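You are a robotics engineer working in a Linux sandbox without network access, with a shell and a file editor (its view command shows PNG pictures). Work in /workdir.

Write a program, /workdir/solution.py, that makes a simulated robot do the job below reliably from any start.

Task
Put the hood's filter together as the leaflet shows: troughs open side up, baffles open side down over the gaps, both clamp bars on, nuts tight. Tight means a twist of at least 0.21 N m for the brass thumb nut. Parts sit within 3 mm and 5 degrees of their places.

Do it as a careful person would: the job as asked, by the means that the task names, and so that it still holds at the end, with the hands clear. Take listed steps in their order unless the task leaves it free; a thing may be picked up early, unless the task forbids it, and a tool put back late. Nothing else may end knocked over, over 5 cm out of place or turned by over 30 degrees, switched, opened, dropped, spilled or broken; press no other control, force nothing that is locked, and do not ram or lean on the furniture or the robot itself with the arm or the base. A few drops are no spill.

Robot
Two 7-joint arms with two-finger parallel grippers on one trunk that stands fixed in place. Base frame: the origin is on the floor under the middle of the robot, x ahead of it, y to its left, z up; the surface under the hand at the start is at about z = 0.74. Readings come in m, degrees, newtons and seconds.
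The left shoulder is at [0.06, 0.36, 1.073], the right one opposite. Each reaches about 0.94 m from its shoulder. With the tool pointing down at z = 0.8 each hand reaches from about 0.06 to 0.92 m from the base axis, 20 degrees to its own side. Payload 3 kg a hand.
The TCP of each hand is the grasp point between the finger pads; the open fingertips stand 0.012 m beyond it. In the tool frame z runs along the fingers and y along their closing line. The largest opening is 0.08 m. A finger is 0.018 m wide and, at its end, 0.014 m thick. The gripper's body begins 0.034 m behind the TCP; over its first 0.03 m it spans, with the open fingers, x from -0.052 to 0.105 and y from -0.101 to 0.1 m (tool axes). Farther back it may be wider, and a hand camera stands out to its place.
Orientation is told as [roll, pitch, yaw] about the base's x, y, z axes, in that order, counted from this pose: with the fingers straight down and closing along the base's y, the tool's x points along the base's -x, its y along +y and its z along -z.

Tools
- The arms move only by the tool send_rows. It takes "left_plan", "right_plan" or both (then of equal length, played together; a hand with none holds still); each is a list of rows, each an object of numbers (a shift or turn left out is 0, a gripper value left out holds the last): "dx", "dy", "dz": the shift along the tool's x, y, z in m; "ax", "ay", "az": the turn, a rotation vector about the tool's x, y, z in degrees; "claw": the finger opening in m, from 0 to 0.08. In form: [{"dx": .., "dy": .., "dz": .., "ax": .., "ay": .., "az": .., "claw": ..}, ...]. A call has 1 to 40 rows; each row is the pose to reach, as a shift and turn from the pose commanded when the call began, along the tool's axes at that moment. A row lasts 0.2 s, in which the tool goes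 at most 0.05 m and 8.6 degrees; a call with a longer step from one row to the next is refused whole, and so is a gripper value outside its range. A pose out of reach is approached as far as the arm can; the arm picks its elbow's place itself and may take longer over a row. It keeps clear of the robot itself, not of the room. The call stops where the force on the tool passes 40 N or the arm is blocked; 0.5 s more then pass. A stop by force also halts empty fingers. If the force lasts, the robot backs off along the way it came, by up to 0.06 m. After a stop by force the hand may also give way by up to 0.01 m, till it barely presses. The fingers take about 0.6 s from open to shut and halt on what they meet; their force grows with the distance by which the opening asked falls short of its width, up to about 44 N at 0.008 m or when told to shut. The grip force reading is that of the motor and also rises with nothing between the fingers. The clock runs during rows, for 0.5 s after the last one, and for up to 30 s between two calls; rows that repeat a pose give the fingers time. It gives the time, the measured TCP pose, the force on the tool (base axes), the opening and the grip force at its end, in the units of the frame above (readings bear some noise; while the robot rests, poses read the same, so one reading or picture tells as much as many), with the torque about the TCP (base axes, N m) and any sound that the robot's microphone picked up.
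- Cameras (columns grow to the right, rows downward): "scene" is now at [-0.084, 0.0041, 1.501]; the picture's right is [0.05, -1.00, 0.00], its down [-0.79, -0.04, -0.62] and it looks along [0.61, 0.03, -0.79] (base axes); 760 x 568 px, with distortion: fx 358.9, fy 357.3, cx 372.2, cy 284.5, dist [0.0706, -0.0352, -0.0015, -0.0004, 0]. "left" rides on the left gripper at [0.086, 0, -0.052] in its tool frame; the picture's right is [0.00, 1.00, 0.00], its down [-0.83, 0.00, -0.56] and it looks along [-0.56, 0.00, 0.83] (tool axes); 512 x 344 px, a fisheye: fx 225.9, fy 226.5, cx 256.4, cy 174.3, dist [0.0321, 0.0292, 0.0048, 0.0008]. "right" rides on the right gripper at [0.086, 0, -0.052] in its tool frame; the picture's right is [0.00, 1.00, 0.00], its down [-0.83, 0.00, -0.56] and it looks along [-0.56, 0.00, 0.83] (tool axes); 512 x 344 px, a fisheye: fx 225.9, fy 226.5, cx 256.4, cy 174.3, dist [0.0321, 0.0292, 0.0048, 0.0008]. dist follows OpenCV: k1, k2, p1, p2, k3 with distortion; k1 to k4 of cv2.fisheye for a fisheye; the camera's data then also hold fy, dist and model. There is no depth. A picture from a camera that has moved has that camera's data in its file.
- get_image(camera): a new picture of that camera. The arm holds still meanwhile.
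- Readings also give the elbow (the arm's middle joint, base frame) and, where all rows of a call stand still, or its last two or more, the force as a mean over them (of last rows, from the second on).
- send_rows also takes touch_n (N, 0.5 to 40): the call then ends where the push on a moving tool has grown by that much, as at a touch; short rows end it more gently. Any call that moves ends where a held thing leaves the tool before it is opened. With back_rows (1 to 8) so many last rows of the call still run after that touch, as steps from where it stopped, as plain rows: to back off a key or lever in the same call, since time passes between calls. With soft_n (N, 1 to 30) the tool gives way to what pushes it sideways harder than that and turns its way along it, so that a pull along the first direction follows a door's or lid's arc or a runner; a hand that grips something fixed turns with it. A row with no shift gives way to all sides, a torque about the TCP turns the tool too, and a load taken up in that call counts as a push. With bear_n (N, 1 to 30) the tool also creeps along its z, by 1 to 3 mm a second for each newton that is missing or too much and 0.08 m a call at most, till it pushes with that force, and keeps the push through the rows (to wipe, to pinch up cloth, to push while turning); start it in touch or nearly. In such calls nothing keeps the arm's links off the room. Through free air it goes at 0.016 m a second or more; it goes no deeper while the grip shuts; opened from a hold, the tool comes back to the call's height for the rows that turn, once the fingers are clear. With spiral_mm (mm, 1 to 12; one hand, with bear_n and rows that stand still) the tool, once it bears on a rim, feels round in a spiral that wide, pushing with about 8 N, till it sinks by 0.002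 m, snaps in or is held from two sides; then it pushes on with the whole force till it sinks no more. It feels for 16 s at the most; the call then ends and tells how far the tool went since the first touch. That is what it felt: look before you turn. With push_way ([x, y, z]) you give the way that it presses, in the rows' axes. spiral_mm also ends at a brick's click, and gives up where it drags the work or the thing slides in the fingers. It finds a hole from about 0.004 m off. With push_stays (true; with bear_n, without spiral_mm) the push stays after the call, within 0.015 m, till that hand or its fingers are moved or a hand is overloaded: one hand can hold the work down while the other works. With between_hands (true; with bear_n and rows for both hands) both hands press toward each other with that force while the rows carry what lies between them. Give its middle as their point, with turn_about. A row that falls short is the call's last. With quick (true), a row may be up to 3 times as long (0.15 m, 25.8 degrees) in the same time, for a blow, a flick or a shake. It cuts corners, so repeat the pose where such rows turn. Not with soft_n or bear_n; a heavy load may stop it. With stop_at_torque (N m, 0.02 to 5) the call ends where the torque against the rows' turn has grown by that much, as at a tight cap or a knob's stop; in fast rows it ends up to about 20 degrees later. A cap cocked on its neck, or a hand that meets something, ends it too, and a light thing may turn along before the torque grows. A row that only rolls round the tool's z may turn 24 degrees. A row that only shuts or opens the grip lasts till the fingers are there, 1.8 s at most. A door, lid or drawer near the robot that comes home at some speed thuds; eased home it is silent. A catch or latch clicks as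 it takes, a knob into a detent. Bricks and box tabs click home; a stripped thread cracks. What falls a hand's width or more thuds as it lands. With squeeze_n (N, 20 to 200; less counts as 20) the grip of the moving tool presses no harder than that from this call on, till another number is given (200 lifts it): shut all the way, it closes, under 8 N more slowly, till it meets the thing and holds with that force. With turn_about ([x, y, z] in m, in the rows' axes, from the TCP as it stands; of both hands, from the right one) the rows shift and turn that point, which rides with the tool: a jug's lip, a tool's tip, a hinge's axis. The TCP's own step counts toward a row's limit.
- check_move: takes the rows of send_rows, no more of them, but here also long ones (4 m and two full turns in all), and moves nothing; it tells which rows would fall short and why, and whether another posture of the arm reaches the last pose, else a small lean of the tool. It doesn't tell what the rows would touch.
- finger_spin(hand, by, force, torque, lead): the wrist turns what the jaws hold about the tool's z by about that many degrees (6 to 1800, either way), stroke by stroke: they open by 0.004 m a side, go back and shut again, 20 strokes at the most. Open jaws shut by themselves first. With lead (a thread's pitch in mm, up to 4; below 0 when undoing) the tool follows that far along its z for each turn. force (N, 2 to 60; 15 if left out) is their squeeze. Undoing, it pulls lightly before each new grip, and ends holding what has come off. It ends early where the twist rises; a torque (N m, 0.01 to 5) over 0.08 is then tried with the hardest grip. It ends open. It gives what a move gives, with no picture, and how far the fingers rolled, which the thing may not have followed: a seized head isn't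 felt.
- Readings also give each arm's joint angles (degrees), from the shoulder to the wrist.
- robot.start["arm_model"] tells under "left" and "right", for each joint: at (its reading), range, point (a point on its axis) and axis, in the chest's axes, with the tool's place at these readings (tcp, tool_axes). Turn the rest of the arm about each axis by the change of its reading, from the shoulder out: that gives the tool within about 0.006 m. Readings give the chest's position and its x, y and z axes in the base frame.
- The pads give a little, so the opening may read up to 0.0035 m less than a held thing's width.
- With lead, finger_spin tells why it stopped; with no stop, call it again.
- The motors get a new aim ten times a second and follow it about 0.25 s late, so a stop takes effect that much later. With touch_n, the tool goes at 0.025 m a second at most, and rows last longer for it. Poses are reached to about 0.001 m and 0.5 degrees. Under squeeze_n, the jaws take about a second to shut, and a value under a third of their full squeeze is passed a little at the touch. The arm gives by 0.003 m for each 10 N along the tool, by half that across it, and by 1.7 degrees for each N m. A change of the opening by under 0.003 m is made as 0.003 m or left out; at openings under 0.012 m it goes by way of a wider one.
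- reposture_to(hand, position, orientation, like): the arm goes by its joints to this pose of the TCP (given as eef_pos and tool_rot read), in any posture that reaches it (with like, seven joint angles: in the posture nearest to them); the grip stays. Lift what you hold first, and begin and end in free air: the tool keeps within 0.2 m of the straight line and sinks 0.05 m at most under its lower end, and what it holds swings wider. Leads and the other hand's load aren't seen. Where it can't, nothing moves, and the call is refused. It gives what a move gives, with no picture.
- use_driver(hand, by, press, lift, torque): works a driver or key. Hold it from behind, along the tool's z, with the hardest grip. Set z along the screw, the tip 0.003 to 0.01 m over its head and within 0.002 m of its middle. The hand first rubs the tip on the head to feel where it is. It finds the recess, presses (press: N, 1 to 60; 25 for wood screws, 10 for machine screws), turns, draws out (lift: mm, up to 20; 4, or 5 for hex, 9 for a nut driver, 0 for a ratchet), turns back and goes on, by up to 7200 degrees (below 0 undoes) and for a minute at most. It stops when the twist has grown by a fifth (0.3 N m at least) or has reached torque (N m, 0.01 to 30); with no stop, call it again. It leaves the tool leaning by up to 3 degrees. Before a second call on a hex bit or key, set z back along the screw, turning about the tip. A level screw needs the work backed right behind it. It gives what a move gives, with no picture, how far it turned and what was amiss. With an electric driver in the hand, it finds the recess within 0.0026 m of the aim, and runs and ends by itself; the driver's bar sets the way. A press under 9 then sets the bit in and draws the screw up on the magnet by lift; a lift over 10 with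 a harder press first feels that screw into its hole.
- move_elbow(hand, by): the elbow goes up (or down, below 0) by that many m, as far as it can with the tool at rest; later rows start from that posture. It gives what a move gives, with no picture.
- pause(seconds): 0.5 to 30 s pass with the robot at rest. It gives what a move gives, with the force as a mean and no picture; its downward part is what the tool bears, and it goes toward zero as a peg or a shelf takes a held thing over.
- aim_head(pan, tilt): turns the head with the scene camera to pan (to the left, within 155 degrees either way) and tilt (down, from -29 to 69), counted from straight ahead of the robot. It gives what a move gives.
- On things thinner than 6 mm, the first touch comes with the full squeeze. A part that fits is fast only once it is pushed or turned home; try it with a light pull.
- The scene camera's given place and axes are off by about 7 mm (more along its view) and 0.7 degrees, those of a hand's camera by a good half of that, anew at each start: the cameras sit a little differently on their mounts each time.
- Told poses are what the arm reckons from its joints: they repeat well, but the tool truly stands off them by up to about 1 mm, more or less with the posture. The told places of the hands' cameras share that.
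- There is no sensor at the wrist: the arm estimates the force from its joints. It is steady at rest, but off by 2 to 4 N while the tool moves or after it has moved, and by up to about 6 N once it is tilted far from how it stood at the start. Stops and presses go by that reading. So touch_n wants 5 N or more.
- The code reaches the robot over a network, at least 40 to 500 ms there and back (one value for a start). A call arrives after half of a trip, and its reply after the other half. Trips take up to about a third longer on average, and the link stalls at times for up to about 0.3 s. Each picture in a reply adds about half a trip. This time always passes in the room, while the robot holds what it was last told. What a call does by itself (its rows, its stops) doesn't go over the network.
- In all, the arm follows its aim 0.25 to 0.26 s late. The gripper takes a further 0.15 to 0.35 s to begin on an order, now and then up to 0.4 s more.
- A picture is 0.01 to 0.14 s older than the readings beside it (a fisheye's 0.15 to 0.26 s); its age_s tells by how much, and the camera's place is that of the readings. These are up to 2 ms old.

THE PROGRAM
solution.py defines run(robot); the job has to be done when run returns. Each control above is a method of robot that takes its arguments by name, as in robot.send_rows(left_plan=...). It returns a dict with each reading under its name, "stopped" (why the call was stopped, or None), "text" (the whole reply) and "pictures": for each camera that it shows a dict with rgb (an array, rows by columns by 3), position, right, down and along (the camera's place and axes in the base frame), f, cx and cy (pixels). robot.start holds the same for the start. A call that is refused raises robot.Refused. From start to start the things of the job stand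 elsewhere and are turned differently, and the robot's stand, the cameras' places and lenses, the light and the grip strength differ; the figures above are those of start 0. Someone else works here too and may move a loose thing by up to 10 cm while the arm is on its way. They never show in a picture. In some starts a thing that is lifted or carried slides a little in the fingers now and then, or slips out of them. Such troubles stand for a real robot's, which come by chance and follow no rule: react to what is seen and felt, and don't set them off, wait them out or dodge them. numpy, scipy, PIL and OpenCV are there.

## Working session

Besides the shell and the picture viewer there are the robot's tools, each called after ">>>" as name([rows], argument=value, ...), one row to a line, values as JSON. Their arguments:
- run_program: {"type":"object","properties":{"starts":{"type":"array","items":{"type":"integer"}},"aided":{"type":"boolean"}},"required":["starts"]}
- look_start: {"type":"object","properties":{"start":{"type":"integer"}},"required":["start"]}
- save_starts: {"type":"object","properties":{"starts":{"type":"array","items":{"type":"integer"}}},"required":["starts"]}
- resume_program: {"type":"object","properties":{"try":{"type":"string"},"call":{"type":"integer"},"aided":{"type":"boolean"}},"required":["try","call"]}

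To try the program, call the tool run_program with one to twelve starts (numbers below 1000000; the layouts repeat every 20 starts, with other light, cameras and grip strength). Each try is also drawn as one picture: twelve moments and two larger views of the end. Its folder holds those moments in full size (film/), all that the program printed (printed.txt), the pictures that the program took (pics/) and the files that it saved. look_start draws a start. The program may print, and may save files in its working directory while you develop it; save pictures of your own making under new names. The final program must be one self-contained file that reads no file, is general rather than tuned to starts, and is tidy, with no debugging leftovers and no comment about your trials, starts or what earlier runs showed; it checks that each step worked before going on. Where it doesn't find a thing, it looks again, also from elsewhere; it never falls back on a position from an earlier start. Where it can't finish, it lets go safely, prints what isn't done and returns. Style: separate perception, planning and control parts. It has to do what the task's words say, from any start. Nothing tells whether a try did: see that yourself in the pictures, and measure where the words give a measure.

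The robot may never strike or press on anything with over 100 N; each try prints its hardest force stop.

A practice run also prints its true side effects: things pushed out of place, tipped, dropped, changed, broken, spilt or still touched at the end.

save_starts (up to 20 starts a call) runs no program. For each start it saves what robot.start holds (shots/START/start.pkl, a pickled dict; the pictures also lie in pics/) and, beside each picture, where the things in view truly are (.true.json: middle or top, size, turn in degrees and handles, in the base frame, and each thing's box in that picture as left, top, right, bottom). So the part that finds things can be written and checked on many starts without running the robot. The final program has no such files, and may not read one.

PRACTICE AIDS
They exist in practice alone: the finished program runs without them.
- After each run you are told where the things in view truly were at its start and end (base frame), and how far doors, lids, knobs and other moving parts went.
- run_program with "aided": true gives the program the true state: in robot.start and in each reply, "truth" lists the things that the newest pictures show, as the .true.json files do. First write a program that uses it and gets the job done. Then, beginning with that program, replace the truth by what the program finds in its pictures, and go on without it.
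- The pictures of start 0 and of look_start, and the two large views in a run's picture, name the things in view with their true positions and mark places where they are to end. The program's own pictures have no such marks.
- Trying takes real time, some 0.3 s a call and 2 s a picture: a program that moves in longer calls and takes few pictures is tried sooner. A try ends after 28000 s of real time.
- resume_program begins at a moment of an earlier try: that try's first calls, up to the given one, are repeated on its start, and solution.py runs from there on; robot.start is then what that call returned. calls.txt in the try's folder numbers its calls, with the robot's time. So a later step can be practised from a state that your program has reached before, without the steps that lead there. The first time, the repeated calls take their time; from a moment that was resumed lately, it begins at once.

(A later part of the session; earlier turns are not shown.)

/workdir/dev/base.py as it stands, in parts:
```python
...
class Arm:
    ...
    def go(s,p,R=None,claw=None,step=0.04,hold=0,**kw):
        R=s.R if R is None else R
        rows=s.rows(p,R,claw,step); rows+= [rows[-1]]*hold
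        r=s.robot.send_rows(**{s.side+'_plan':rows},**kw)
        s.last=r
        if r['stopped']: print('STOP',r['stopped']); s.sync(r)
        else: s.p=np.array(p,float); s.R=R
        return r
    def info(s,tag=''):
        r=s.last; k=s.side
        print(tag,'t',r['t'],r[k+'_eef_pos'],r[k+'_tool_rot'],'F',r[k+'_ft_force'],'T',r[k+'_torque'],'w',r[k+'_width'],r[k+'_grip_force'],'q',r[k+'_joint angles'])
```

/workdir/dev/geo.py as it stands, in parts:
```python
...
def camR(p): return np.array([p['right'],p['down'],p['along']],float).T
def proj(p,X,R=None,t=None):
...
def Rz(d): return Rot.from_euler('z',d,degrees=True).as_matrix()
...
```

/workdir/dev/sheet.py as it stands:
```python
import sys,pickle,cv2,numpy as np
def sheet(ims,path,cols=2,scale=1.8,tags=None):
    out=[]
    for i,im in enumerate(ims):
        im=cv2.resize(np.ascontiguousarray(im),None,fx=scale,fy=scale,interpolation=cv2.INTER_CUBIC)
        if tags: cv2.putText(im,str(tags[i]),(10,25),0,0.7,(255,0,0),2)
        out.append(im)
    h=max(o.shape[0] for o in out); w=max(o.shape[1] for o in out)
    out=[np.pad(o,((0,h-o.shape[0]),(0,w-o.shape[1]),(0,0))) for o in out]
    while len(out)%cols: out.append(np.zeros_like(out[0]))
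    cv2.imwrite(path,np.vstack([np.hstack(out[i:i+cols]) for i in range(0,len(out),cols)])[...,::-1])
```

View /workdir/tmp/a.png

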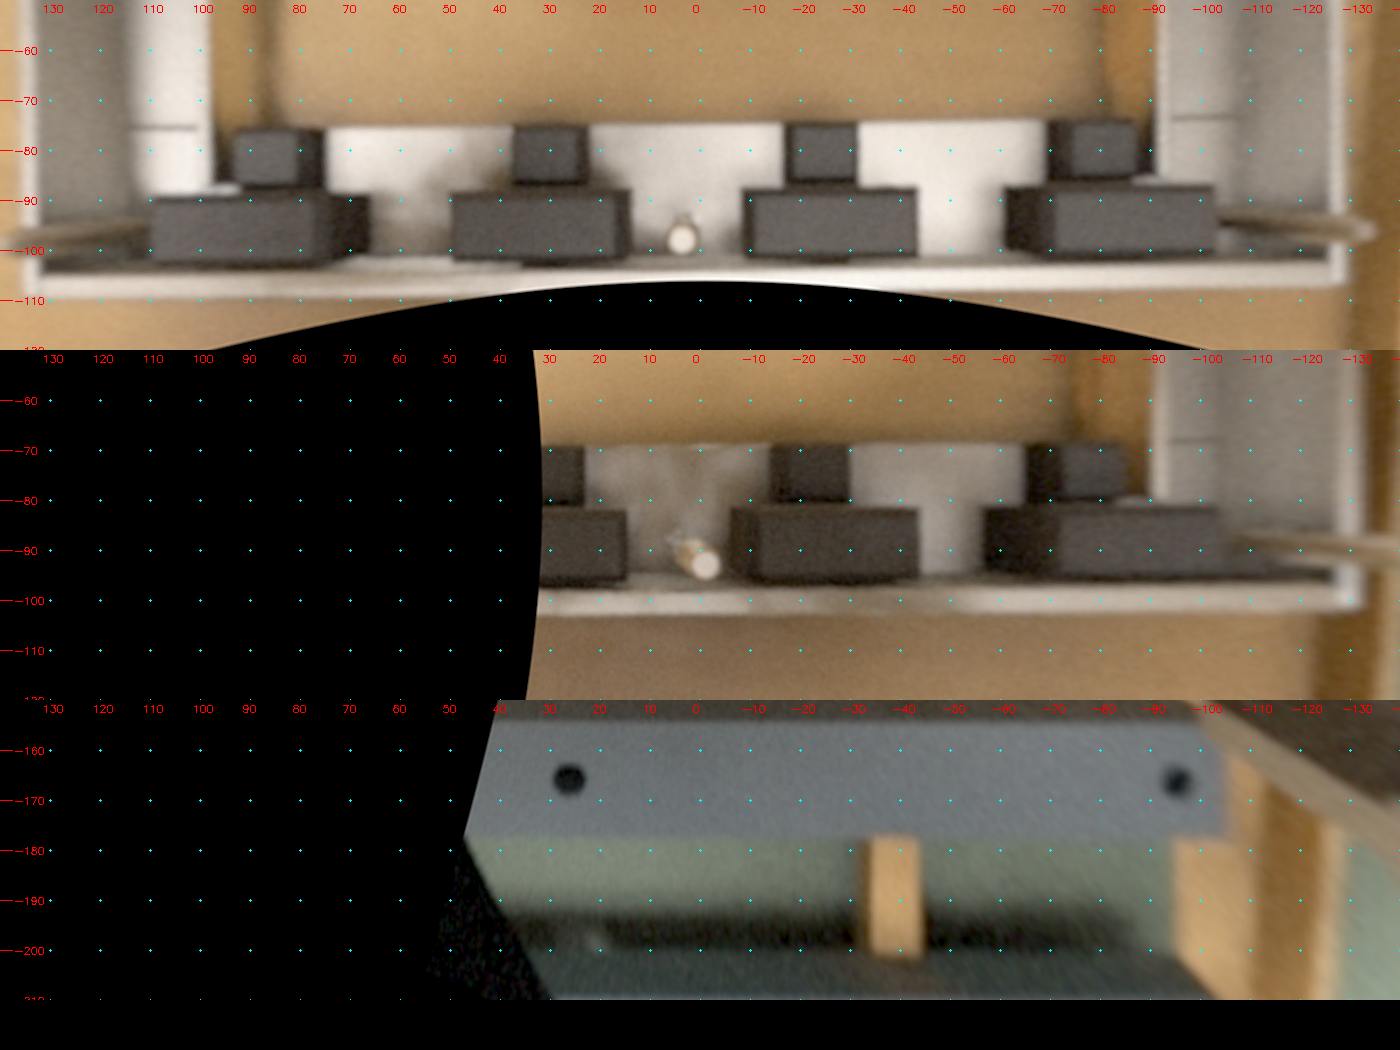

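```bash
cd /workdir; cat > dev/fit0.py <<'EOF'
import sys; sys.path.insert(0,'dev')
from geo import *; from sheet import sheet
from scipy.ndimage import map_coordinates
from scipy.optimize import least_squares
R0=np.diag([-1.,1,-1])
def rpy(r): return Rot.from_euler('xyz',r,degrees=True).as_matrix()@R0
G0=dict(pitch=.056,bw=.034,bx0=.085,bx1=.099,bz=.022,sw=.014,sx0=.072,sx1=.084,sz=.011,lz=.002,wz=.024,wx=.106,wy=.131,wtx=.005,wty=.003)
def boxes(g):
    B=[]
    for sx in (-1,1):
        for k in (-1.5,-.5,.5,1.5):
            y=k*g['pitch']
            B.append(('k',sorted([sx*g['bx0'],sx*g['bx1']]),[y-g['bw']/2,y+g['bw']/2],[g['lz'],g['bz']]))
            B.append(('k',sorted([sx*g['sx0'],sx*g['sx1']]),[y-g['sw']/2,y+g['sw']/2],[g['lz'],g['sz']]))
        B.append(('w',sorted([sx*g['wx'],sx*(g['wx']-g['wtx'])]),[-g['wy'],g['wy']],[0,g['wz']]))
        B.append(('w',[-g['wx'],g['wx']],sorted([sx*g['wy'],sx*(g['wy']-g['wty'])]),[0,g['wz']]))
        B.append(('o',[-.085,.085],sorted([sx*.092,sx*.094]),[0,.016]))
    return [b[0] for b in B],np.array([b[1:] for b in B]).transpose(0,2,1)
def hit(o,P,lo,hi):
    d=P-o; d=np.where(np.abs(d)<1e-9,1e-9,d)
    a=(lo[None]-o)/d[:,None]; b=(hi[None]-o)/d[:,None]
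    t0=np.minimum(a,b).max(2); t1=np.maximum(a,b).min(2)
    return np.where((t0<t1)&(t1>0),t0,np.inf)
def samples(kinds,B,o,step=0.002):
    out=[]
    for i,(k,b) in enumerate(zip(kinds,B)):
        if k=='o': continue
        for ax in range(3):
            a1,a2=[a for a in range(3) if a!=ax]
            for s1 in (0,1):
                for s2 in (0,1):
                    f1=(o[a1]-b[s1,a1])*(2*s1-1)>0; f2=(o[a2]-b[s2,a2])*(2*s2-1)>0
                    if k=='k' and f1==f2: continue
                    if k=='w' and (ax==2 or s2==0 or b[1,ax]-b[0,ax]<.05): continue
                    L=b[1,ax]-b[0,ax]; n=max(1,int((L-.003)/(step if k=='k' else 3*step)))
                    for t in (np.arange(n)+.5)/n:
                        w=np.zeros(3); w[ax]=(.0015+t*(L-.003))/L; w[a1]=s1; w[a2]=s2
                        nn=np.zeros(3); nn[a1]=2*s1-1; nn[a2]=(2*s2-1) if k=='k' else 0
                        out.append((i,*w,ax,*nn))
    return np.array(out)
def pts(S,B):
    i=S[:,0].astype(int); return B[i,0]+S[:,1:4]*(B[i,1]-B[i,0])
def cam(v,m):
    Rc=camR(v['p']); return Rc@Rot.from_rotvec(m[3:]).as_matrix(), v['p']['position']+v['R']@m[:3]
def fingermask(uv): return ((uv[:,1]>228)&(np.abs(uv[:,0]-256)>72))|(uv[:,1]>295)|(uv[:,1]<5)|(np.hypot(uv[:,0]-256,uv[:,1]-174)>245)
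def measure(v,g,pose,m,rng,dv=np.zeros(3)):
    kinds,B=boxes(g); Rf=Rz(pose[3]); R,t=cam(v,m); t=t+dv; o=Rf.T@(t-pose[:3])
    S=samples(kinds,B,o); P=pts(S,B); black=np.array([k=='k' for k in kinds]); isk=black[S[:,0].astype(int)]
    ok=hit(o,P,B[:,0]+1e-4,B[:,1]-1e-4).min(1)>0.999
    T=np.eye(3)[S[:,4].astype(int)]; N=np.cross(T,P-o); N/=np.linalg.norm(N,axis=1)[:,None]; N*=np.sign((N*S[:,5:8]).sum(1))[:,None]
    for e in (.0003,.001,.002):
        h=hit(o,P+e*N,B[:,0],B[:,1]); ok&=~(np.isfinite(h.min(1))&black[h.argmin(1)])|~isk
    h=hit(o,P-.0015*N,B[:,0],B[:,1]); ok&=(np.isfinite(h.min(1))&black[h.argmin(1)])|~isk
    f=lambda Q: proj(v['p'],Q@Rf.T+pose[:3],R,t)
    uv=f(P); tt=f(P+1e-4*T)-uv; n=np.stack([-tt[:,1],tt[:,0]],1); n/=np.linalg.norm(n,axis=1)[:,None]
    n*=np.sign(((f(P+1e-4*N)-uv)*n).sum(1))[:,None]
    ok&=~fingermask(uv)
    S,uv,n,isk=S[ok],uv[ok],n[ok],isk[ok]
    s=np.arange(-rng-1,rng+1.01,.25); q=uv[:,None]+s[None,:,None]*n[:,None]
    pr=map_coordinates(v['g'],[q[...,1],q[...,0]],order=1,mode='nearest'); d=(pr[:,6:]-pr[:,:-6])*np.where(isk,1,-1)[:,None]; s=s[3:-3]
    j=np.clip(d.argmax(1),1,len(s)-2); r=np.arange(len(j)); a,b,c=d[r,j-1],d[r,j],d[r,j+1]
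    good=(b>=a)&(b>=c)&(b>6); off=s[j]+.25*np.clip(.5*(a-c)/np.minimum(a-2*b+c,-1e-6),-1,1)
    return dict(S=S[good],q=(uv+off[:,None]*n)[good],n=n[good],uv=uv[good],isk=isk[good])
def load(path,side,names=None):
    V=[]
    for tag,s,r in pickle.load(open(path,'rb')):
        if s!=side: continue
        p=r['pictures'][s]; Rc=camR(p)
        C=np.array([[0,1,0],[-.8256,0,-.5643],[-.5643,0,.8256]]).T
        V.append(dict(tag=tag,p=p,R=Rc@C.T,g=cv2.GaussianBlur(p['rgb'].astype(np.float32).mean(2),(0,0),.7)))
    return V
if __name__=='__main__':
    V=load('runs/002_start0/shots.pkl','left')[3:13]
    g=dict(G0); pose=np.array([.543,.028,.74,5.]); m=np.array([0.004,.002,0,0,0,0.]); keys=list(g); DV=np.zeros((len(V),3))
    for it,rng in enumerate([8,8,6,5,4,3,3,2,2,2]):
        M=[measure(v,g,pose,m,rng,dv) for v,dv in zip(V,DV)]
        def res(x):
            gg=dict(zip(keys,x[9:9+len(keys)])); _,B=boxes(gg); out=[]; dv=x[9+len(keys):].reshape(-1,3)
            for v,mm,d in zip(V,M,dv):
                R,t=cam(v,x[3:9]); uv=proj(v['p'],pts(mm['S'],B)@Rz(x[2]).T+[x[0],x[1],.74],R,t+d)
                out.append(((uv-mm['q'])*mm['n']).sum(1))
            out.append((x[9:9+len(keys)]-np.array([G0[k] for k in keys]))*(3000 if it<2 else 100)); out.append(dv.ravel()*3000)
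            return np.concatenate(out)
        x=np.r_[pose[[0,1,3]],m,[g[k] for k in keys],DV.ravel()]
        r=least_squares(res,x,loss='soft_l1' if it<4 else 'cauchy',f_scale=.5,x_scale='jac',max_nfev=15); x=r.x
        pose=np.array([x[0],x[1],.74,x[2]]); m=x[3:9]; g=dict(zip(keys,x[9:9+len(keys)])); DV=x[9+len(keys):].reshape(-1,3)
    print(len(r.fun),np.median(np.abs(r.fun)),pose.round(4),(m*1000).round(2),{k:round(float(a)*1000,2) for k,a in g.items()}); print((DV*1000).round(2).tolist())
    pickle.dump((pose,m,g,DV),open('tmp/fit0.pkl','wb'))
    ims=[]
    for v,dv in zip(V,DV):
        mm=measure(v,g,pose,m,2,dv); im=cv2.resize(v['p']['rgb'],None,fx=2,fy=2,interpolation=cv2.INTER_CUBIC)
        for u in mm['uv']: cv2.circle(im,tuple(np.round(u*2+.5).astype(int)),1,(0,255,0),-1)
        ims.append(im[::-1,::-1])
    sheet([ims[i] for i in (1,2,6,9)],'tmp/a.png',scale=.9)
EOF
time python3 dev/fit0.py
```

```text
2846 0.28381668157858514 [0.543  0.0282 0.74   5.23  ] [-2.89 -3.06  3.28  3.81 -4.7   4.06] {'pitch': 59.96, 'bw': 35.29, 'bx0': 85.29, 'bx1': 87.37, 'bz': 17.4, 'sw': 16.32, 'sx0': 71.15, 'sx1': 83.97, 'sz': 8.85, 'lz': 2.17, 'wz': 21.68, 'wx': 106.2, 'wy': 131.95, 'wtx': 5.04, 'wty': 3.75}
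[[1.46, 0.57, 0.67], [-0.0, -0.02, -0.08], [0.25, -0.03, -0.11], [-0.16, -1.56, 0.15], [0.05, -0.16, 0.13], [-0.0, 0.18, -0.61], [0.03, 0.26, -0.01], [-0.22, -0.05, 0.01], [-0.0, 0.04, -0.17], [-0.0, -0.05, 0.29]]
real	0m15.876s
user	0m24.240s
sys	0m0.363s
```

View /workdir/tmp/a.png

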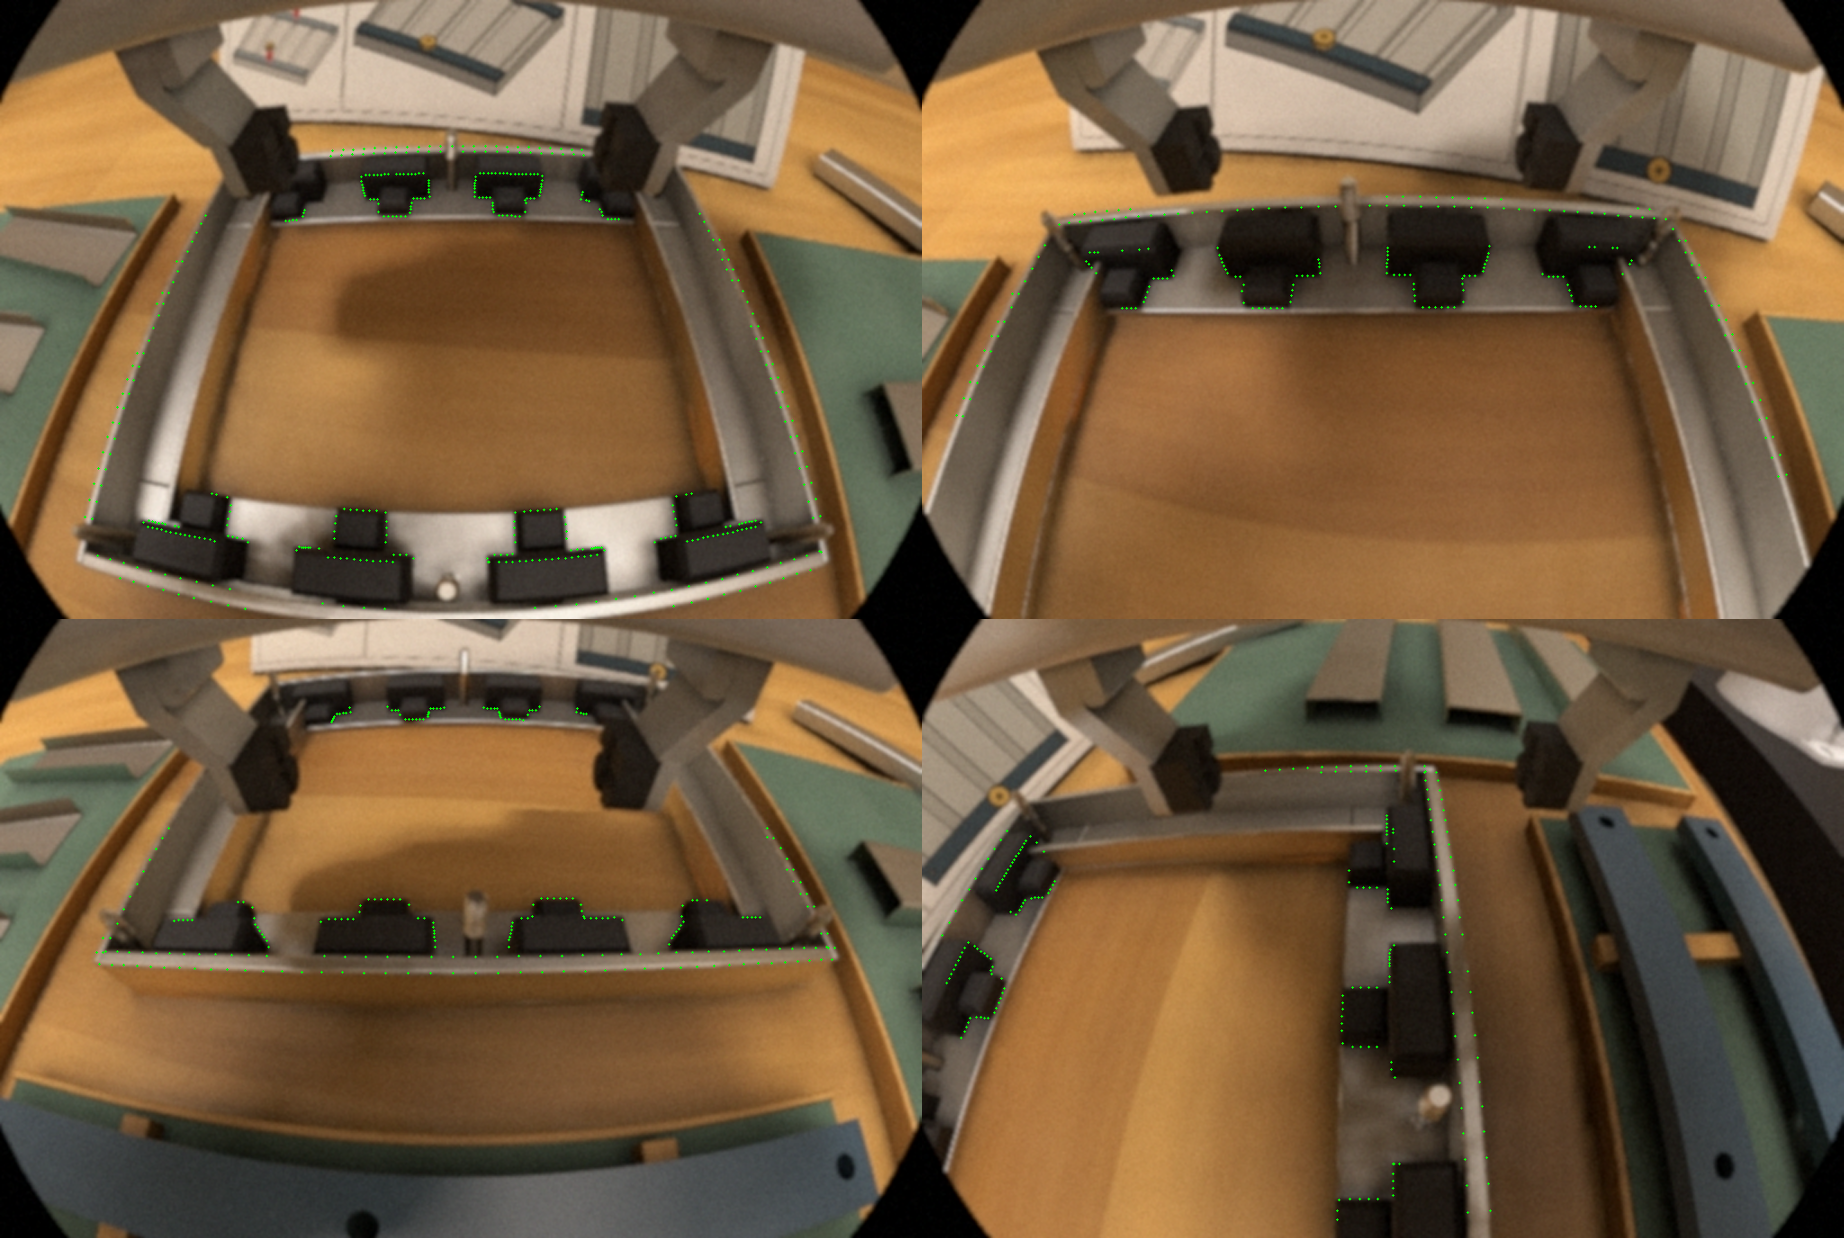

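```bash
cd /workdir; sed -i 's/^G0=.*/G0=dict(pitch=.060,bw=.036,bx0=.085,bx1=.100,bz=.0185,sw=.016,sx0=.071,sx1=.084,sz=.009,lz=.002,wz=.021,wx=.106,wy=.131,wtx=.005,wty=.003)/; s/pose=np.array(\[.543,.028,.74,5.\]); m=np.array(\[0.004,.002,0,0,0,0.\])/pose=np.array([.543,.0282,.74,5.2]); m=np.array([-2.89,-3.06,3.28,3.81,-4.7,4.06])\/1000/; s/\[8,8,6,5,4,3,3,2,2,2\]/[4,4,3,3,2,2,2,2]/' dev/fit0.py; python3 dev/fit0.py
cat > dev/t1.py <<'EOF'
from fit0 import *
V=load('runs/002_start0/shots.pkl','left')[3:13]
pose,m,g,DV=pickle.load(open('tmp/fit0.pkl','rb'))
def plane(v,dv,o,a,b,ar,br,res=.0001):
    R,t=cam(v,m); A,B=np.meshgrid(np.arange(ar[0],ar[1],res),np.arange(br[1],br[0],-res))
    P=(np.array(o)+A[...,None]*np.array(a)+B[...,None]*np.array(b))@Rz(pose[3]).T+pose[:3]
    uv=proj(v['p'],P,R,t+dv).astype(np.float32); im=cv2.remap(v['p']['rgb'],uv[...,0],uv[...,1],cv2.INTER_CUBIC); im=(255*(im/255.)**0.7).astype(np.uint8)
    for y in np.arange(math.ceil(br[0]*200),br[1]*200):
        r=int(round((br[1]-y/200)/res)); cv2.putText(im,str(int(y*5)),(0,r+4),0,0.4,(255,0,0))
        for x in np.arange(math.ceil(ar[0]*200),ar[1]*200):
            c=int(round((x/200-ar[0])/res)); cv2.circle(im,(c,r),1,(0,255,255),-1); cv2.putText(im,str(int(x*5)),(c-8,12),0,0.4,(255,0,0))
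    return im
ims=[]
ims.append(plane(V[5],DV[5],[.093,0,0],[0,1,0],[0,0,1],(-.015,.015),(0,.047)))
ims.append(plane(V[6],DV[6],[-.093,0,0],[0,1,0],[0,0,1],(-.015,.015),(0,.047)))
ims.append(plane(V[4],DV[4],[.093,0,0],[0,1,0],[0,0,1],(.105,.135),(0,.047)))
ims.append(plane(V[9],DV[9],[0,-.121,0],[1,0,0],[0,0,1],(-.11,-.08),(0,.047)))
ims.append(plane(V[8],DV[8],[0,0,0],[1,0,0],[0,0,1],(-.11,-.08),(0,.047)))
ims.append(plane(V[9],DV[9],[0,0,0.042],[1,0,0],[0,1,0],(-.11,-.08),(-.02,.027)))
ims.append(plane(V[1],DV[1],[0,0,0.042],[1,0,0],[0,1,0],(-.11,-.08),(-.02,.027)))
ims.append(plane(V[1],DV[1],[0,0,0.0185],[1,0,0],[0,1,0],(-.11,-.08),(.008,.055)))
ims.append(plane(V[9],DV[9],[0,0,0.0185],[1,0,0],[0,1,0],(-.11,-.08),(-.055,-.008)))
ims.append(plane(V[4],DV[4],[.085,0,0],[0,1,0],[0,0,1],(.085,.115),(0,.047)))
sheet(ims,'tmp/a.png',cols=5,scale=1)
EOF
python3 dev/t1.py
```

```text
2840 0.2916836514045408 [0.543  0.0282 0.74   5.2361] [-2.87 -3.07  3.62  3.82 -4.61  3.99] {'pitch': 59.97, 'bw': 35.27, 'bx0': 87.42, 'bx1': 85.31, 'bz': 17.03, 'sw': 16.31, 'sx0': 71.2, 'sx1': 81.21, 'sz': 8.47, 'lz': 1.79, 'wz': 21.3, 'wx': 106.26, 'wy': 132.02, 'wtx': 5.04, 'wty': 3.78}
[[1.61, 0.56, 0.71], [0.02, -0.03, -0.06], [0.37, -0.03, -0.12], [-0.08, -1.53, 0.13], [0.04, -0.14, 0.1], [-0.01, 0.2, -0.63], [0.02, 0.23, -0.02], [-0.25, -0.05, 0.01], [-0.0, 0.04, -0.14], [-0.0, -0.04, 0.3]]
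```

View /workdir/tmp/a.png

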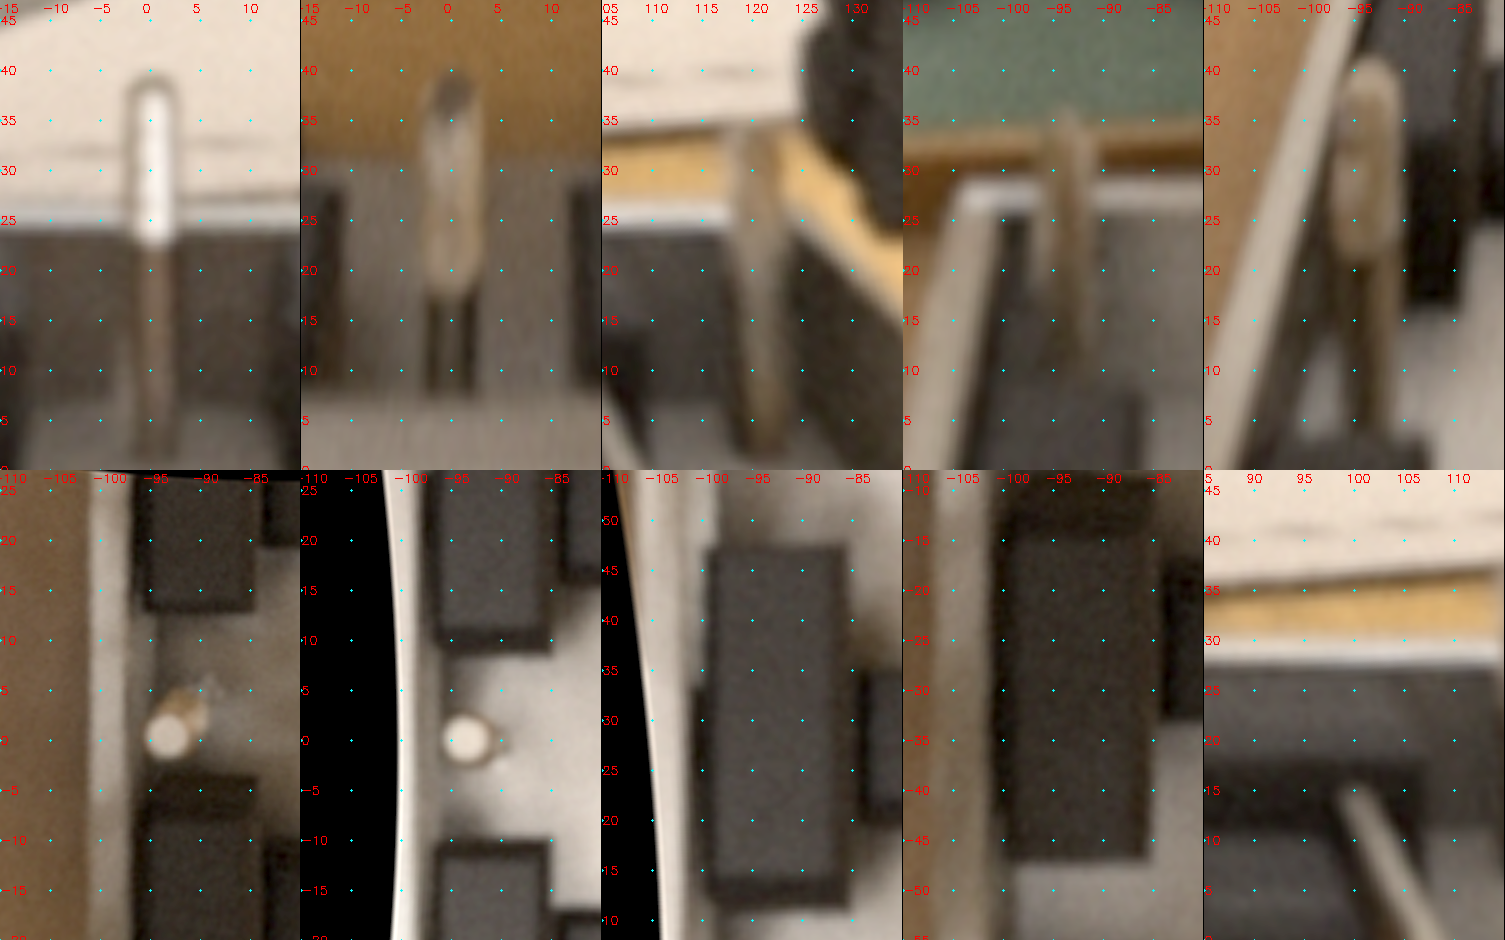

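```bash
cd /workdir; cat >> dev/geo.py <<'EOF'
def rays(p,uv,R=None):
    R=camR(p) if R is None else R
    uv=np.asarray(uv,float).reshape(-1,1,2); K=np.array([[p['f'],0,p['cx']],[0,p['fy'],p['cy']],[0,0,1]])
    n=(cv2.fisheye.undistortPoints(uv,K,np.array(p['dist'])) if p['model']=='fisheye' else cv2.undistortPoints(uv,K,np.array(p['dist']))).reshape(-1,2)
    d=np.c_[n,np.ones(len(n))]@R.T; return d/np.linalg.norm(d,axis=1)[:,None]
def tri(os,ds):
    A=sum(np.eye(3)-np.outer(d,d) for d in ds); b=sum((np.eye(3)-np.outer(d,d))@o for o,d in zip(os,ds)); return np.linalg.solve(A,b)
EOF
cat > dev/t2.py <<'EOF'
from fit0 import *
V=load('runs/002_start0/shots.pkl','left')
pose,m,g,DV=pickle.load(open('tmp/fit0.pkl','rb'))
def px(x,y): return [511-((x+.5)/1.8-.5),343-((y+.5)/1.8-.5)]
obs={'bl':[(0,270,366),(1,1163-922,422),(2,129,1029-619)],'br':[(0,673,390),(1,1740-922,443),(2,700,1083-619)],'tl':[(0,289,97),(1,1209-922,43)],'tr':[(1,1716-922,65),(2,0,0)][:1],
 'nut':[(0,355,251),(1,1295-922,246),(2,227,871-619)]}
for k,o in obs.items():
    if len(o)<2: continue
    os=[];ds=[]
    for i,x,y in o:
        R,t=cam(V[i],m); os.append(t); ds.append(rays(V[i]['p'],px(x,y),R)[0])
    P=tri(os,ds); print(k,P.round(4),(Rz(-6).T@(P-[.793,.013,.74])).round(4))
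import json
for s in range(20):
    T={}
    for c in ('scene','left','right'):
        for t in json.load(open(f'shots/{s}/pics/000_{c}.true.json'))['things']: T[t['name']]=t
    f=T['filter frame']; l=T.get('filter leaflet')
    if not l: print(s,'?'); continue
    stud=np.array(f['centre'])+Rz(f['yaw']+90)@[.094,0,0]
    print(s,(Rz(l['yaw']+90).T@(stud-l['centre']))[:2].round(3),l['yaw']-f['yaw'])
EOF
python3 dev/t2.py
```

```text
bl [0.7172 0.2285 0.7447] [-0.0979  0.2064  0.0047]
br [ 0.6792 -0.1898  0.7409] [-0.0919 -0.2136  0.0009]
tl [0.8729 0.2188 1.0034] [0.058  0.213  0.2634]
nut [0.7716 0.1304 0.8513] [-0.0336  0.1145  0.1113]
0 [-0.158  0.007] -11.0
1 [-0.159  0.028] 2.0
2 ?
3 ?
4 ?
5 [-0.142 -0.095] -1.0
6 ?
7 [-0.167 -0.044] -3.0
8 [-0.174  0.076] 14.0
9 [-0.19  -0.025] -20.0
10 [-0.151 -0.071] -9.0
11 ?
12 [-0.168  0.041] 7.0
13 [-0.184  0.003] 14.0
14 [-0.156 -0.074] -8.0
15 [-0.17   0.063] 8.0
16 ?
17 [-0.151 -0.021] 5.0
18 [-0.153  0.016] 1.0
19 [-0.154 -0.07 ] -13.0
```

```bash
cd /workdir; cat > dev/ex2.py <<'EOF'
def Rz(d): return Rot.from_euler('z',d,degrees=True).as_matrix()
def run(robot):
    L=Arm(robot,'left'); Rr=Arm(robot,'right'); shots=[]
    def snap(a,tag):
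        r=robot.get_image(camera=a.side); r['state']=a.last; shots.append((tag,a.side,r)); a.info(tag); pickle.dump(shots,open('shots.pkl','wb')); return r
    def truth(r,n):
        for t in r['truth']:
            if n in t['name']: print('   ',t['name'],t['centre'],t['yaw'],t['tilt'])
    def grip(a,w):
        a.last=robot.send_rows(**{a.side+'_plan':[{'claw':w}]})
    F=np.array([.543,.0282,.74]); fy=5.24
    fr=lambda x,y,z: F+Rz(fy)@[x,y,z]
    def pp(a,tag,p,yaw,w,q,qy,depth,pics=True):
        p=np.array(p)
        a.go(p+[0,0,.09],rpy(0,0,yaw),claw=w)
        a.go(p+[0,0,.04],hold=1)
        if pics: snap(a,tag+' pre')
        a.go(p,step=.01,hold=1); a.info('down'); grip(a,0); a.info('grip')
        a.go(p+[0,0,.08],step=.02)
        a.go(q+[0,0,.06],rpy(0,0,qy)); a.go(q+[0,0,.025],hold=2)
        if pics: snap(a,tag+' over')
        a.go(q+[0,0,depth],step=.001,touch_n=6); a.info('touch'); 
        r=snap(a,tag+' set'); truth(r,tag)
        grip(a,w-.004 if w<.06 else w); a.go(a.p+[0,0,.06],step=.015); a.info('up')
    Rr.go([0.45,-0.35,1.0])
    for i,(p,y,Y) in enumerate([((.418,.324),4,-.06),((.495,.332),2,0),((.576,.304),-6,.06)]):
        pp(L,'trough',[*p,.7665],y-90,.052,fr(0,Y,.0165),fy,-.004,i<2)
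    L.go(fr(0,0,.12)); truth(snap(L,'troughs in'),'trough')
    L.go([.5,.35,.95])
    for i,(p,y,Y) in enumerate([((.35,-.29),2,.09),((.422,-.267),0,.03),((.499,-.27),1,-.03)]):
        pp(Rr,'baffle',[*p,.7675],y+90,.052,fr(0,Y,.02),fy,-.006,i<2)
    pp(Rr,'baffle',[.652,-.33,.765],38,.052,fr(0,-.09,.02),fy,-.006)
    Rr.go(fr(0,0,.12)); truth(snap(Rr,'baffles in'),'baffle')
    Rr.go([0.45,-0.35,.95])
EOF
cat dev/base.py dev/ex2.py > solution.py
```

```text
(no output)
```

>>> run_program(starts=[0], aided=true)

```text
start 0: the program ran to its end; ended at 175 s after 94 calls; force stops 0; side effects: none; picture: runs/003_start0/film.png
truly, at the start (base frame, m): filter frame middle [0.543, 0.028, 0.761], turned -85.0 degrees; short steel trough middle [0.576, 0.304, 0.759], turned -6.0 degrees; short steel trough middle [0.495, 0.332, 0.759], turned 2.0 degrees; short steel trough middle [0.418, 0.324, 0.759], turned 4.0 degrees; long steel baffle middle [0.652, -0.33, 0.757], turned -52.0 degrees; long steel baffle middle [0.499, -0.27, 0.76], turned 1.0 degrees; long steel baffle middle [0.422, -0.267, 0.76], turned 0.0 degrees; long steel baffle middle [0.35, -0.29, 0.76], turned -178.0 degrees; blue clamp bar middle [0.317, 0.032, 0.764], turned -85.0 degrees; blue clamp bar middle [0.372, 0.037, 0.764], turned -85.0 degrees; brass thumb nut middle [0.334, 0.448, 0.759], turned -118.0 degrees; brass thumb nut middle [0.342, 0.395, 0.759], turned -71.0 degrees; filter leaflet middle [0.793, 0.013, 0.873], turned -96.0 degrees; trough board middle [0.457, 0.335, 0.746], turned -88.0 degrees; baffle board middle [0.461, -0.266, 0.746], turned -89.0 degrees; clamp bar board middle [0.344, 0.035, 0.75], turned -85.0 degrees
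truly, at the end (base frame, m): filter frame middle [0.543, 0.028, 0.761], turned -85.0 degrees; short steel trough middle [0.538, 0.088, 0.751], turned 95.0 degrees; short steel trough middle [0.429, 0.38, 0.759], turned 1.0 degrees; short steel trough middle [0.548, -0.031, 0.751], turned 95.0 degrees; long steel baffle middle [0.551, -0.061, 0.758], turned -85.0 degrees; long steel baffle middle [0.545, -0.002, 0.758], turned -85.0 degrees; long steel baffle middle [0.54, 0.058, 0.758], turned -85.0 degrees; long steel baffle middle [0.534, 0.118, 0.758], turned 95.0 degrees; blue clamp bar middle [0.317, 0.032, 0.764], turned -85.0 degrees; blue clamp bar middle [0.372, 0.037, 0.764], turned -85.0 degrees; brass thumb nut middle [0.334, 0.448, 0.759], turned -118.0 degrees; brass thumb nut middle [0.342, 0.395, 0.759], turned -71.0 degrees; trough board middle [0.457, 0.335, 0.746], turned -88.0 degrees; baffle board middle [0.461, -0.266, 0.746], turned -89.0 degrees; teal t-shirt middle [0.595, -0.598, 0.762], its own corners (two of the hem, then the upper outer ends) [[0.618, -0.649, 0.743], [0.589, -0.594, 0.742], [0.657, -0.566, 0.741], [0.48, -0.642, 0.741]], the middle of its top edge [0.56, -0.553, 0.742], 22% lying open; clamp bar board middle [0.344, 0.035, 0.75], turned -85.0 degrees
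[-0.1, 0.2, 5.1] F [1.5, 0.7, 0.5] T [-0.13, 0.43, -0.05] w 0.0416 44.0 q [66.1, 43.4, -29.0, 111.4, 36.0, 34.6, 8.0]
    long steel baffle [0.652, -0.33, 0.757] -52.0 6
    long steel baffle [0.546, -0.001, 0.759] -85.0 0
    long steel baffle [0.54, 0.059, 0.758] -85.0 0
    long steel baffle [0.534, 0.119, 0.758] 95.0 0
    baffle board [0.461, -0.266, 0.746] -89.0 0
up t 150.1 [0.5449, -0.0018, 0.8261] [-0.2, 0.2, 5.1] F [1.0, 1.4, -2.8] T [-0.13, 0.13, -0.14] w 0.0476 0.0 q [69.1, 36.1, -33.2, 113.9, 30.7, 39.1, 11.3]
baffle pre t 153.9 [0.6521, -0.3301, 0.8052] [-0.1, -0.1, 38.0] F [1.6, -0.6, -0.8] T [-0.01, 0.17, -0.05] w 0.0515 0.0 q [32.8, 36.4, -29.4, 116.0, 30.3, 35.1, -55.2]
down t 156.0 [0.6527, -0.3298, 0.765] [-0.1, -0.1, 38.0] F [1.1, 1.0, -1.9] T [-0.03, 0.06, 0.08] w 0.0515 0.0 q [31.0, 41.6, -26.8, 114.0, 34.2, 32.1, -57.6]
grip t 157.8 [0.6526, -0.3297, 0.765] [-0.2, -0.1, 38.0] F [1.3, 0.9, -2.2] T [-0.05, 0.12, 0.1] w 0.0419 44.2 q [31.0, 41.6, -26.8, 114.0, 34.2, 32.0, -57.6]
baffle over t 162.8 [0.5516, -0.0618, 0.7847] [-0.1, 0.0, 5.2] F [1.0, 1.1, -3.2] T [-0.22, 0.07, 0.01] w 0.0419 43.8 q [64.3, 38.2, -31.4, 118.6, 36.1, 33.0, 1.9]
STOP stopped in row 17 (right hand): the force on the tool changed by as much as was asked; the commanded pose now lies on the row's line, as far along as the tool got
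touch t 167.2 [0.5512, -0.0614, 0.7715] [-0.1, -0.3, 4.9] F [1.1, 1.5, -1.5] T [-0.11, 0.19, -0.13] w 0.0416 43.2 q [63.3, 39.7, -30.0, 118.2, 37.3, 31.3, 1.5]
baffle set t 167.2 [0.5512, -0.0614, 0.7715] [-0.1, -0.3, 4.9] F [1.1, 1.5, -1.5] T [-0.11, 0.19, -0.13] w 0.0416 43.2 q [63.3, 39.7, -30.0, 118.2, 37.3, 31.3, 1.5]
    long steel baffle [0.55, -0.061, 0.764] -85.0 4
    long steel baffle [0.546, -0.001, 0.758] -85.0 0
    long steel baffle [0.54, 0.059, 0.758] -85.0 0
    long steel baffle [0.534, 0.119, 0.758] 95.0 0
    baffle board [0.461, -0.266, 0.746] -89.0 0
up t 170.2 [0.5515, -0.0624, 0.8317] [-0.1, 0.0, 5.3] F [0.1, -0.1, -2.9] T [0.0, 0.12, -0.14] w 0.0476 0.1 q [66.9, 32.1, -35.1, 120.4, 30.7, 36.6, 5.3]
baffles in t 171.5 [0.5431, 0.0277, 0.8606] [-0.2, 0.1, 5.3] F [2.5, -2.0, -2.4] T [0.14, 0.23, -0.05] w 0.0476 0.0 q [72.5, 34.7, -35.7, 110.6, 28.4, 43.9, 15.3]
    long steel baffle [0.551, -0.061, 0.758] -85.0 0
    long steel baffle [0.545, -0.002, 0.758] -85.0 0
    long steel baffle [0.54, 0.058, 0.758] -85.0 0
    long steel baffle [0.534, 0.118, 0.758] 95.0 0
    baffle board [0.461, -0.266, 0.746] -89.0 0
```

```bash
cd /workdir; cut -c1-150 runs/003_start0/printed.txt | sed 's/ T \[[^]]*\]//; s/ q \[.*//' | head -70
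```

```text
trough pre t 6.4 [0.4177, 0.324, 0.8065] [0.0, 0.0, -86.1] F [-0.5, 2.2, 1.2] w 0.052 0.1
down t 8.6 [0.4179, 0.324, 0.7662] [-0.1, 0.0, -86.1] F [-1.8, 2.4, -0.9] w 0.052 0.0
grip t 10.6 [0.4178, 0.324, 0.7663] [0.0, 0.0, -86.1] F [-0.5, 2.1, 0.6] w 0.0414 44.1
trough over t 16.6 [0.5486, -0.0314, 0.7813] [-0.1, 0.2, 5.1] F [0.1, 1.3, -0.4] w 0.0414 43.5
STOP stopped in row 28 (left hand): the force on the tool changed by as much as was asked; the commanded pose now lies on the row's line, as far along
touch t 23.1 [0.5487, -0.0315, 0.7583] [0.0, 0.0, 5.1] F [-0.8, 2.4, 0.2] w 0.0414 44.2
trough set t 23.1 [0.5487, -0.0315, 0.7583] [0.0, 0.0, 5.1] F [-0.8, 2.4, 0.2] w 0.0414 44.2
    short steel trough [0.576, 0.304, 0.759] -6.0 0
    short steel trough [0.495, 0.332, 0.759] 2.0 0
    short steel trough [0.549, -0.032, 0.751] 95.0 0
up t 26.8 [0.5482, -0.0315, 0.8179] [0.0, 0.0, 5.1] F [-0.3, 0.7, -1.1] w 0.0476 0.0
trough pre t 31.4 [0.4939, 0.332, 0.806] [0.2, -0.2, -87.8] F [-1.6, 2.3, 0.4] w 0.0515 0.0
down t 33.5 [0.4935, 0.3324, 0.7666] [0.2, -0.2, -87.8] F [-0.4, 1.6, 1.3] w 0.0515 0.1
grip t 35.2 [0.4935, 0.3323, 0.7666] [0.2, -0.2, -87.8] F [-0.1, 1.6, 1.4] w 0.0 33.3
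trough over t 41.2 [0.5421, 0.0284, 0.7812] [0.1, 0.1, 5.5] F [1.5, 2.7, 1.5] w 0.0 33.4
touch t 48.2 [0.5423, 0.028, 0.7523] [0.1, 0.1, 5.5] F [-0.4, 1.4, 2.5] w 0.0 33.7
trough set t 48.2 [0.5423, 0.028, 0.7523] [0.1, 0.1, 5.5] F [-0.4, 1.4, 2.5] w 0.0 33.7
    short steel trough [0.576, 0.304, 0.759] -6.0 0
    short steel trough [0.429, 0.38, 0.759] 1.0 0
    short steel trough [0.549, -0.032, 0.751] 95.0 0
    trough board [0.457, 0.335, 0.746] -88.0 0
up t 51.6 [0.5423, 0.0285, 0.8125] [0.1, 0.1, 5.5] F [-0.1, 2.9, -0.5] w 0.0483 0.1
down t 58.3 [0.5753, 0.3046, 0.7659] [0.1, 0.1, -96.0] F [-1.1, 2.1, 0.3] w 0.0524 0.0
grip t 60.1 [0.5754, 0.3047, 0.7661] [0.1, 0.1, -95.9] F [-0.9, 0.6, 1.0] w 0.0416 44.0
STOP stopped in row 27 (left hand): the force on the tool changed by as much as was asked; the commanded pose now lies on the row's line, as far along
touch t 72.4 [0.5375, 0.0876, 0.7583] [0.1, 0.0, 5.4] F [-1.2, 3.4, 1.3] w 0.0414 43.5
trough set t 72.4 [0.5375, 0.0876, 0.7583] [0.1, 0.0, 5.4] F [-1.2, 3.4, 1.3] w 0.0414 43.5
    short steel trough [0.538, 0.088, 0.751] 95.0 0
    short steel trough [0.429, 0.38, 0.759] 1.0 0
    short steel trough [0.549, -0.032, 0.751] 95.0 0
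    trough board [0.457, 0.335, 0.746] -88.0 0
up t 75.8 [0.5368, 0.088, 0.8187] [0.1, 0.0, 5.5] F [1.4, 1.5, 0.0] w 0.0476 0.1
troughs in t 76.9 [0.5419, 0.0291, 0.8603] [0.3, 0.0, 5.5] F [0.9, 3.3, 0.1] w 0.0476 0.0
    short steel trough [0.538, 0.088, 0.751] 95.0 0
    short steel trough [0.429, 0.38, 0.759] 1.0 0
    short steel trough [0.549, -0.031, 0.751] 95.0 0
    trough board [0.457, 0.335, 0.746] -88.0 0
baffle pre t 84.5 [0.3496, -0.2895, 0.807] [0.0, 0.2, 92.2] F [2.1, 1.1, -0.6] w 0.052 0.0
down t 86.7 [0.3494, -0.2899, 0.7676] [0.0, 0.2, 92.1] F [1.1, -0.6, -0.7] w 0.052 0.0
grip t 88.5 [0.3493, -0.2898, 0.7676] [0.0, 0.2, 92.2] F [1.8, -0.5, -2.0] w 0.0416 44.0
baffle over t 94.5 [0.535, 0.1178, 0.785] [0.0, 0.1, 5.5] F [1.5, 0.9, -2.1] w 0.0416 44.0
STOP stopped in row 23 (right hand): the force on the tool changed by as much as was asked; the commanded pose now lies on the row's line, as far alon
touch t 100.1 [0.5346, 0.1177, 0.7657] [-0.1, 0.2, 5.2] F [1.0, -0.5, -1.1] w 0.0416 44.2
baffle set t 100.1 [0.5346, 0.1177, 0.7657] [-0.1, 0.2, 5.2] F [1.0, -0.5, -1.1] w 0.0416 44.2
    long steel baffle [0.652, -0.33, 0.757] -52.0 6
    long steel baffle [0.499, -0.27, 0.76] 1.0 0
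    long steel baffle [0.422, -0.267, 0.76] 0.0 0
    long steel baffle [0.535, 0.118, 0.759] 95.0 0
    baffle board [0.461, -0.266, 0.746] -89.0 0
up t 103.3 [0.5343, 0.1177, 0.825] [0.0, 0.2, 5.2] F [0.7, -0.1, -1.1] w 0.0476 0.1
baffle pre t 109.2 [0.4217, -0.2672, 0.8062] [-0.1, -0.3, 89.8] F [3.0, 1.3, -1.6] w 0.0515 0.0
down t 111.4 [0.4218, -0.2665, 0.7665] [-0.1, -0.3, 89.8] F [0.8, 0.3, -2.8] w 0.0515 0.1
grip t 113.2 [0.4219, -0.2665, 0.7666] [-0.1, -0.3, 89.9] F [3.7, 0.5, -0.8] w 0.0416 44.6
baffle over t 119.0 [0.5402, 0.0583, 0.7846] [0.2, 0.0, 5.4] F [2.7, 0.9, -3.3] w 0.0416 43.9
STOP stopped in row 24 (right hand): the force on the tool changed by as much as was asked; the commanded pose now lies on the row's line, as far alon
touch t 124.8 [0.5408, 0.0586, 0.7649] [0.2, -0.3, 5.3] F [2.7, -1.5, -0.8] w 0.0416 43.7
baffle set t 124.8 [0.5408, 0.0586, 0.7649] [0.2, -0.3, 5.3] F [2.7, -1.5, -0.8] w 0.0416 43.7
    long steel baffle [0.652, -0.33, 0.757] -52.0 6
    long steel baffle [0.499, -0.27, 0.76] 1.0 0
    long steel baffle [0.541, 0.059, 0.759] -85.0 0
    long steel baffle [0.535, 0.119, 0.758] 95.0 0
    baffle board [0.461, -0.266, 0.746] -89.0 0
up t 127.8 [0.5406, 0.0582, 0.8246] [0.2, -0.3, 5.4] F [3.1, 1.4, -2.5] w 0.0476 0.0
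down t 134.0 [0.4984, -0.27, 0.7682] [-0.1, 0.2, 91.0] F [1.4, -0.9, -1.7] w 0.0515 0.2
grip t 135.8 [0.4983, -0.2701, 0.7681] [-0.1, 0.2, 91.0] F [2.5, -2.0, -2.9] w 0.0416 43.7
STOP stopped in row 23 (right hand): the force on the tool changed by as much as was asked; the commanded pose now lies on the row's line, as far alon
touch t 146.9 [0.5451, -0.0018, 0.7664] [-0.1, 0.2, 5.1] F [1.5, 0.7, 0.5] w 0.0416 44.0
baffle set t 146.9 [0.5451, -0.0018, 0.7664] [-0.1, 0.2, 5.1] F [1.5, 0.7, 0.5] w 0.0416 44.0
    long steel baffle [0.652, -0.33, 0.757] -52.0 6
    long steel baffle [0.546, -0.001, 0.759] -85.0 0
```

```bash
cd /workdir; python3 -c "
import sys; sys.path.insert(0,'dev')
from sheet import *
sh=pickle.load(open('runs/003_start0/shots.pkl','rb'))
ims=[r['pictures'][s]['rgb'][::-1,::-1] for t,s,r in sh]; tags=[t for t,s,r in sh]
print(list(enumerate(tags)))
print([(t['centre']) for t in sh[3][2]['truth'] if 'steel trough' in t['name']])
ii=[1,2,3,7,8,9,12,15,16,17,18]
sheet([ims[i] for i in ii],'tmp/a.png',cols=3,scale=1.2,tags=[tags[i] for i in ii])
"
```

```text
[(0, 'trough pre'), (1, 'trough over'), (2, 'trough set'), (3, 'trough pre'), (4, 'trough over'), (5, 'trough set'), (6, 'trough set'), (7, 'troughs in'), (8, 'baffle pre'), (9, 'baffle over'), (10, 'baffle set'), (11, 'baffle pre'), (12, 'baffle over'), (13, 'baffle set'), (14, 'baffle set'), (15, 'baffle pre'), (16, 'baffle over'), (17, 'baffle set'), (18, 'baffles in')]
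[[0.576, 0.304, 0.759], [0.429, 0.38, 0.759], [0.549, -0.032, 0.751]]
```

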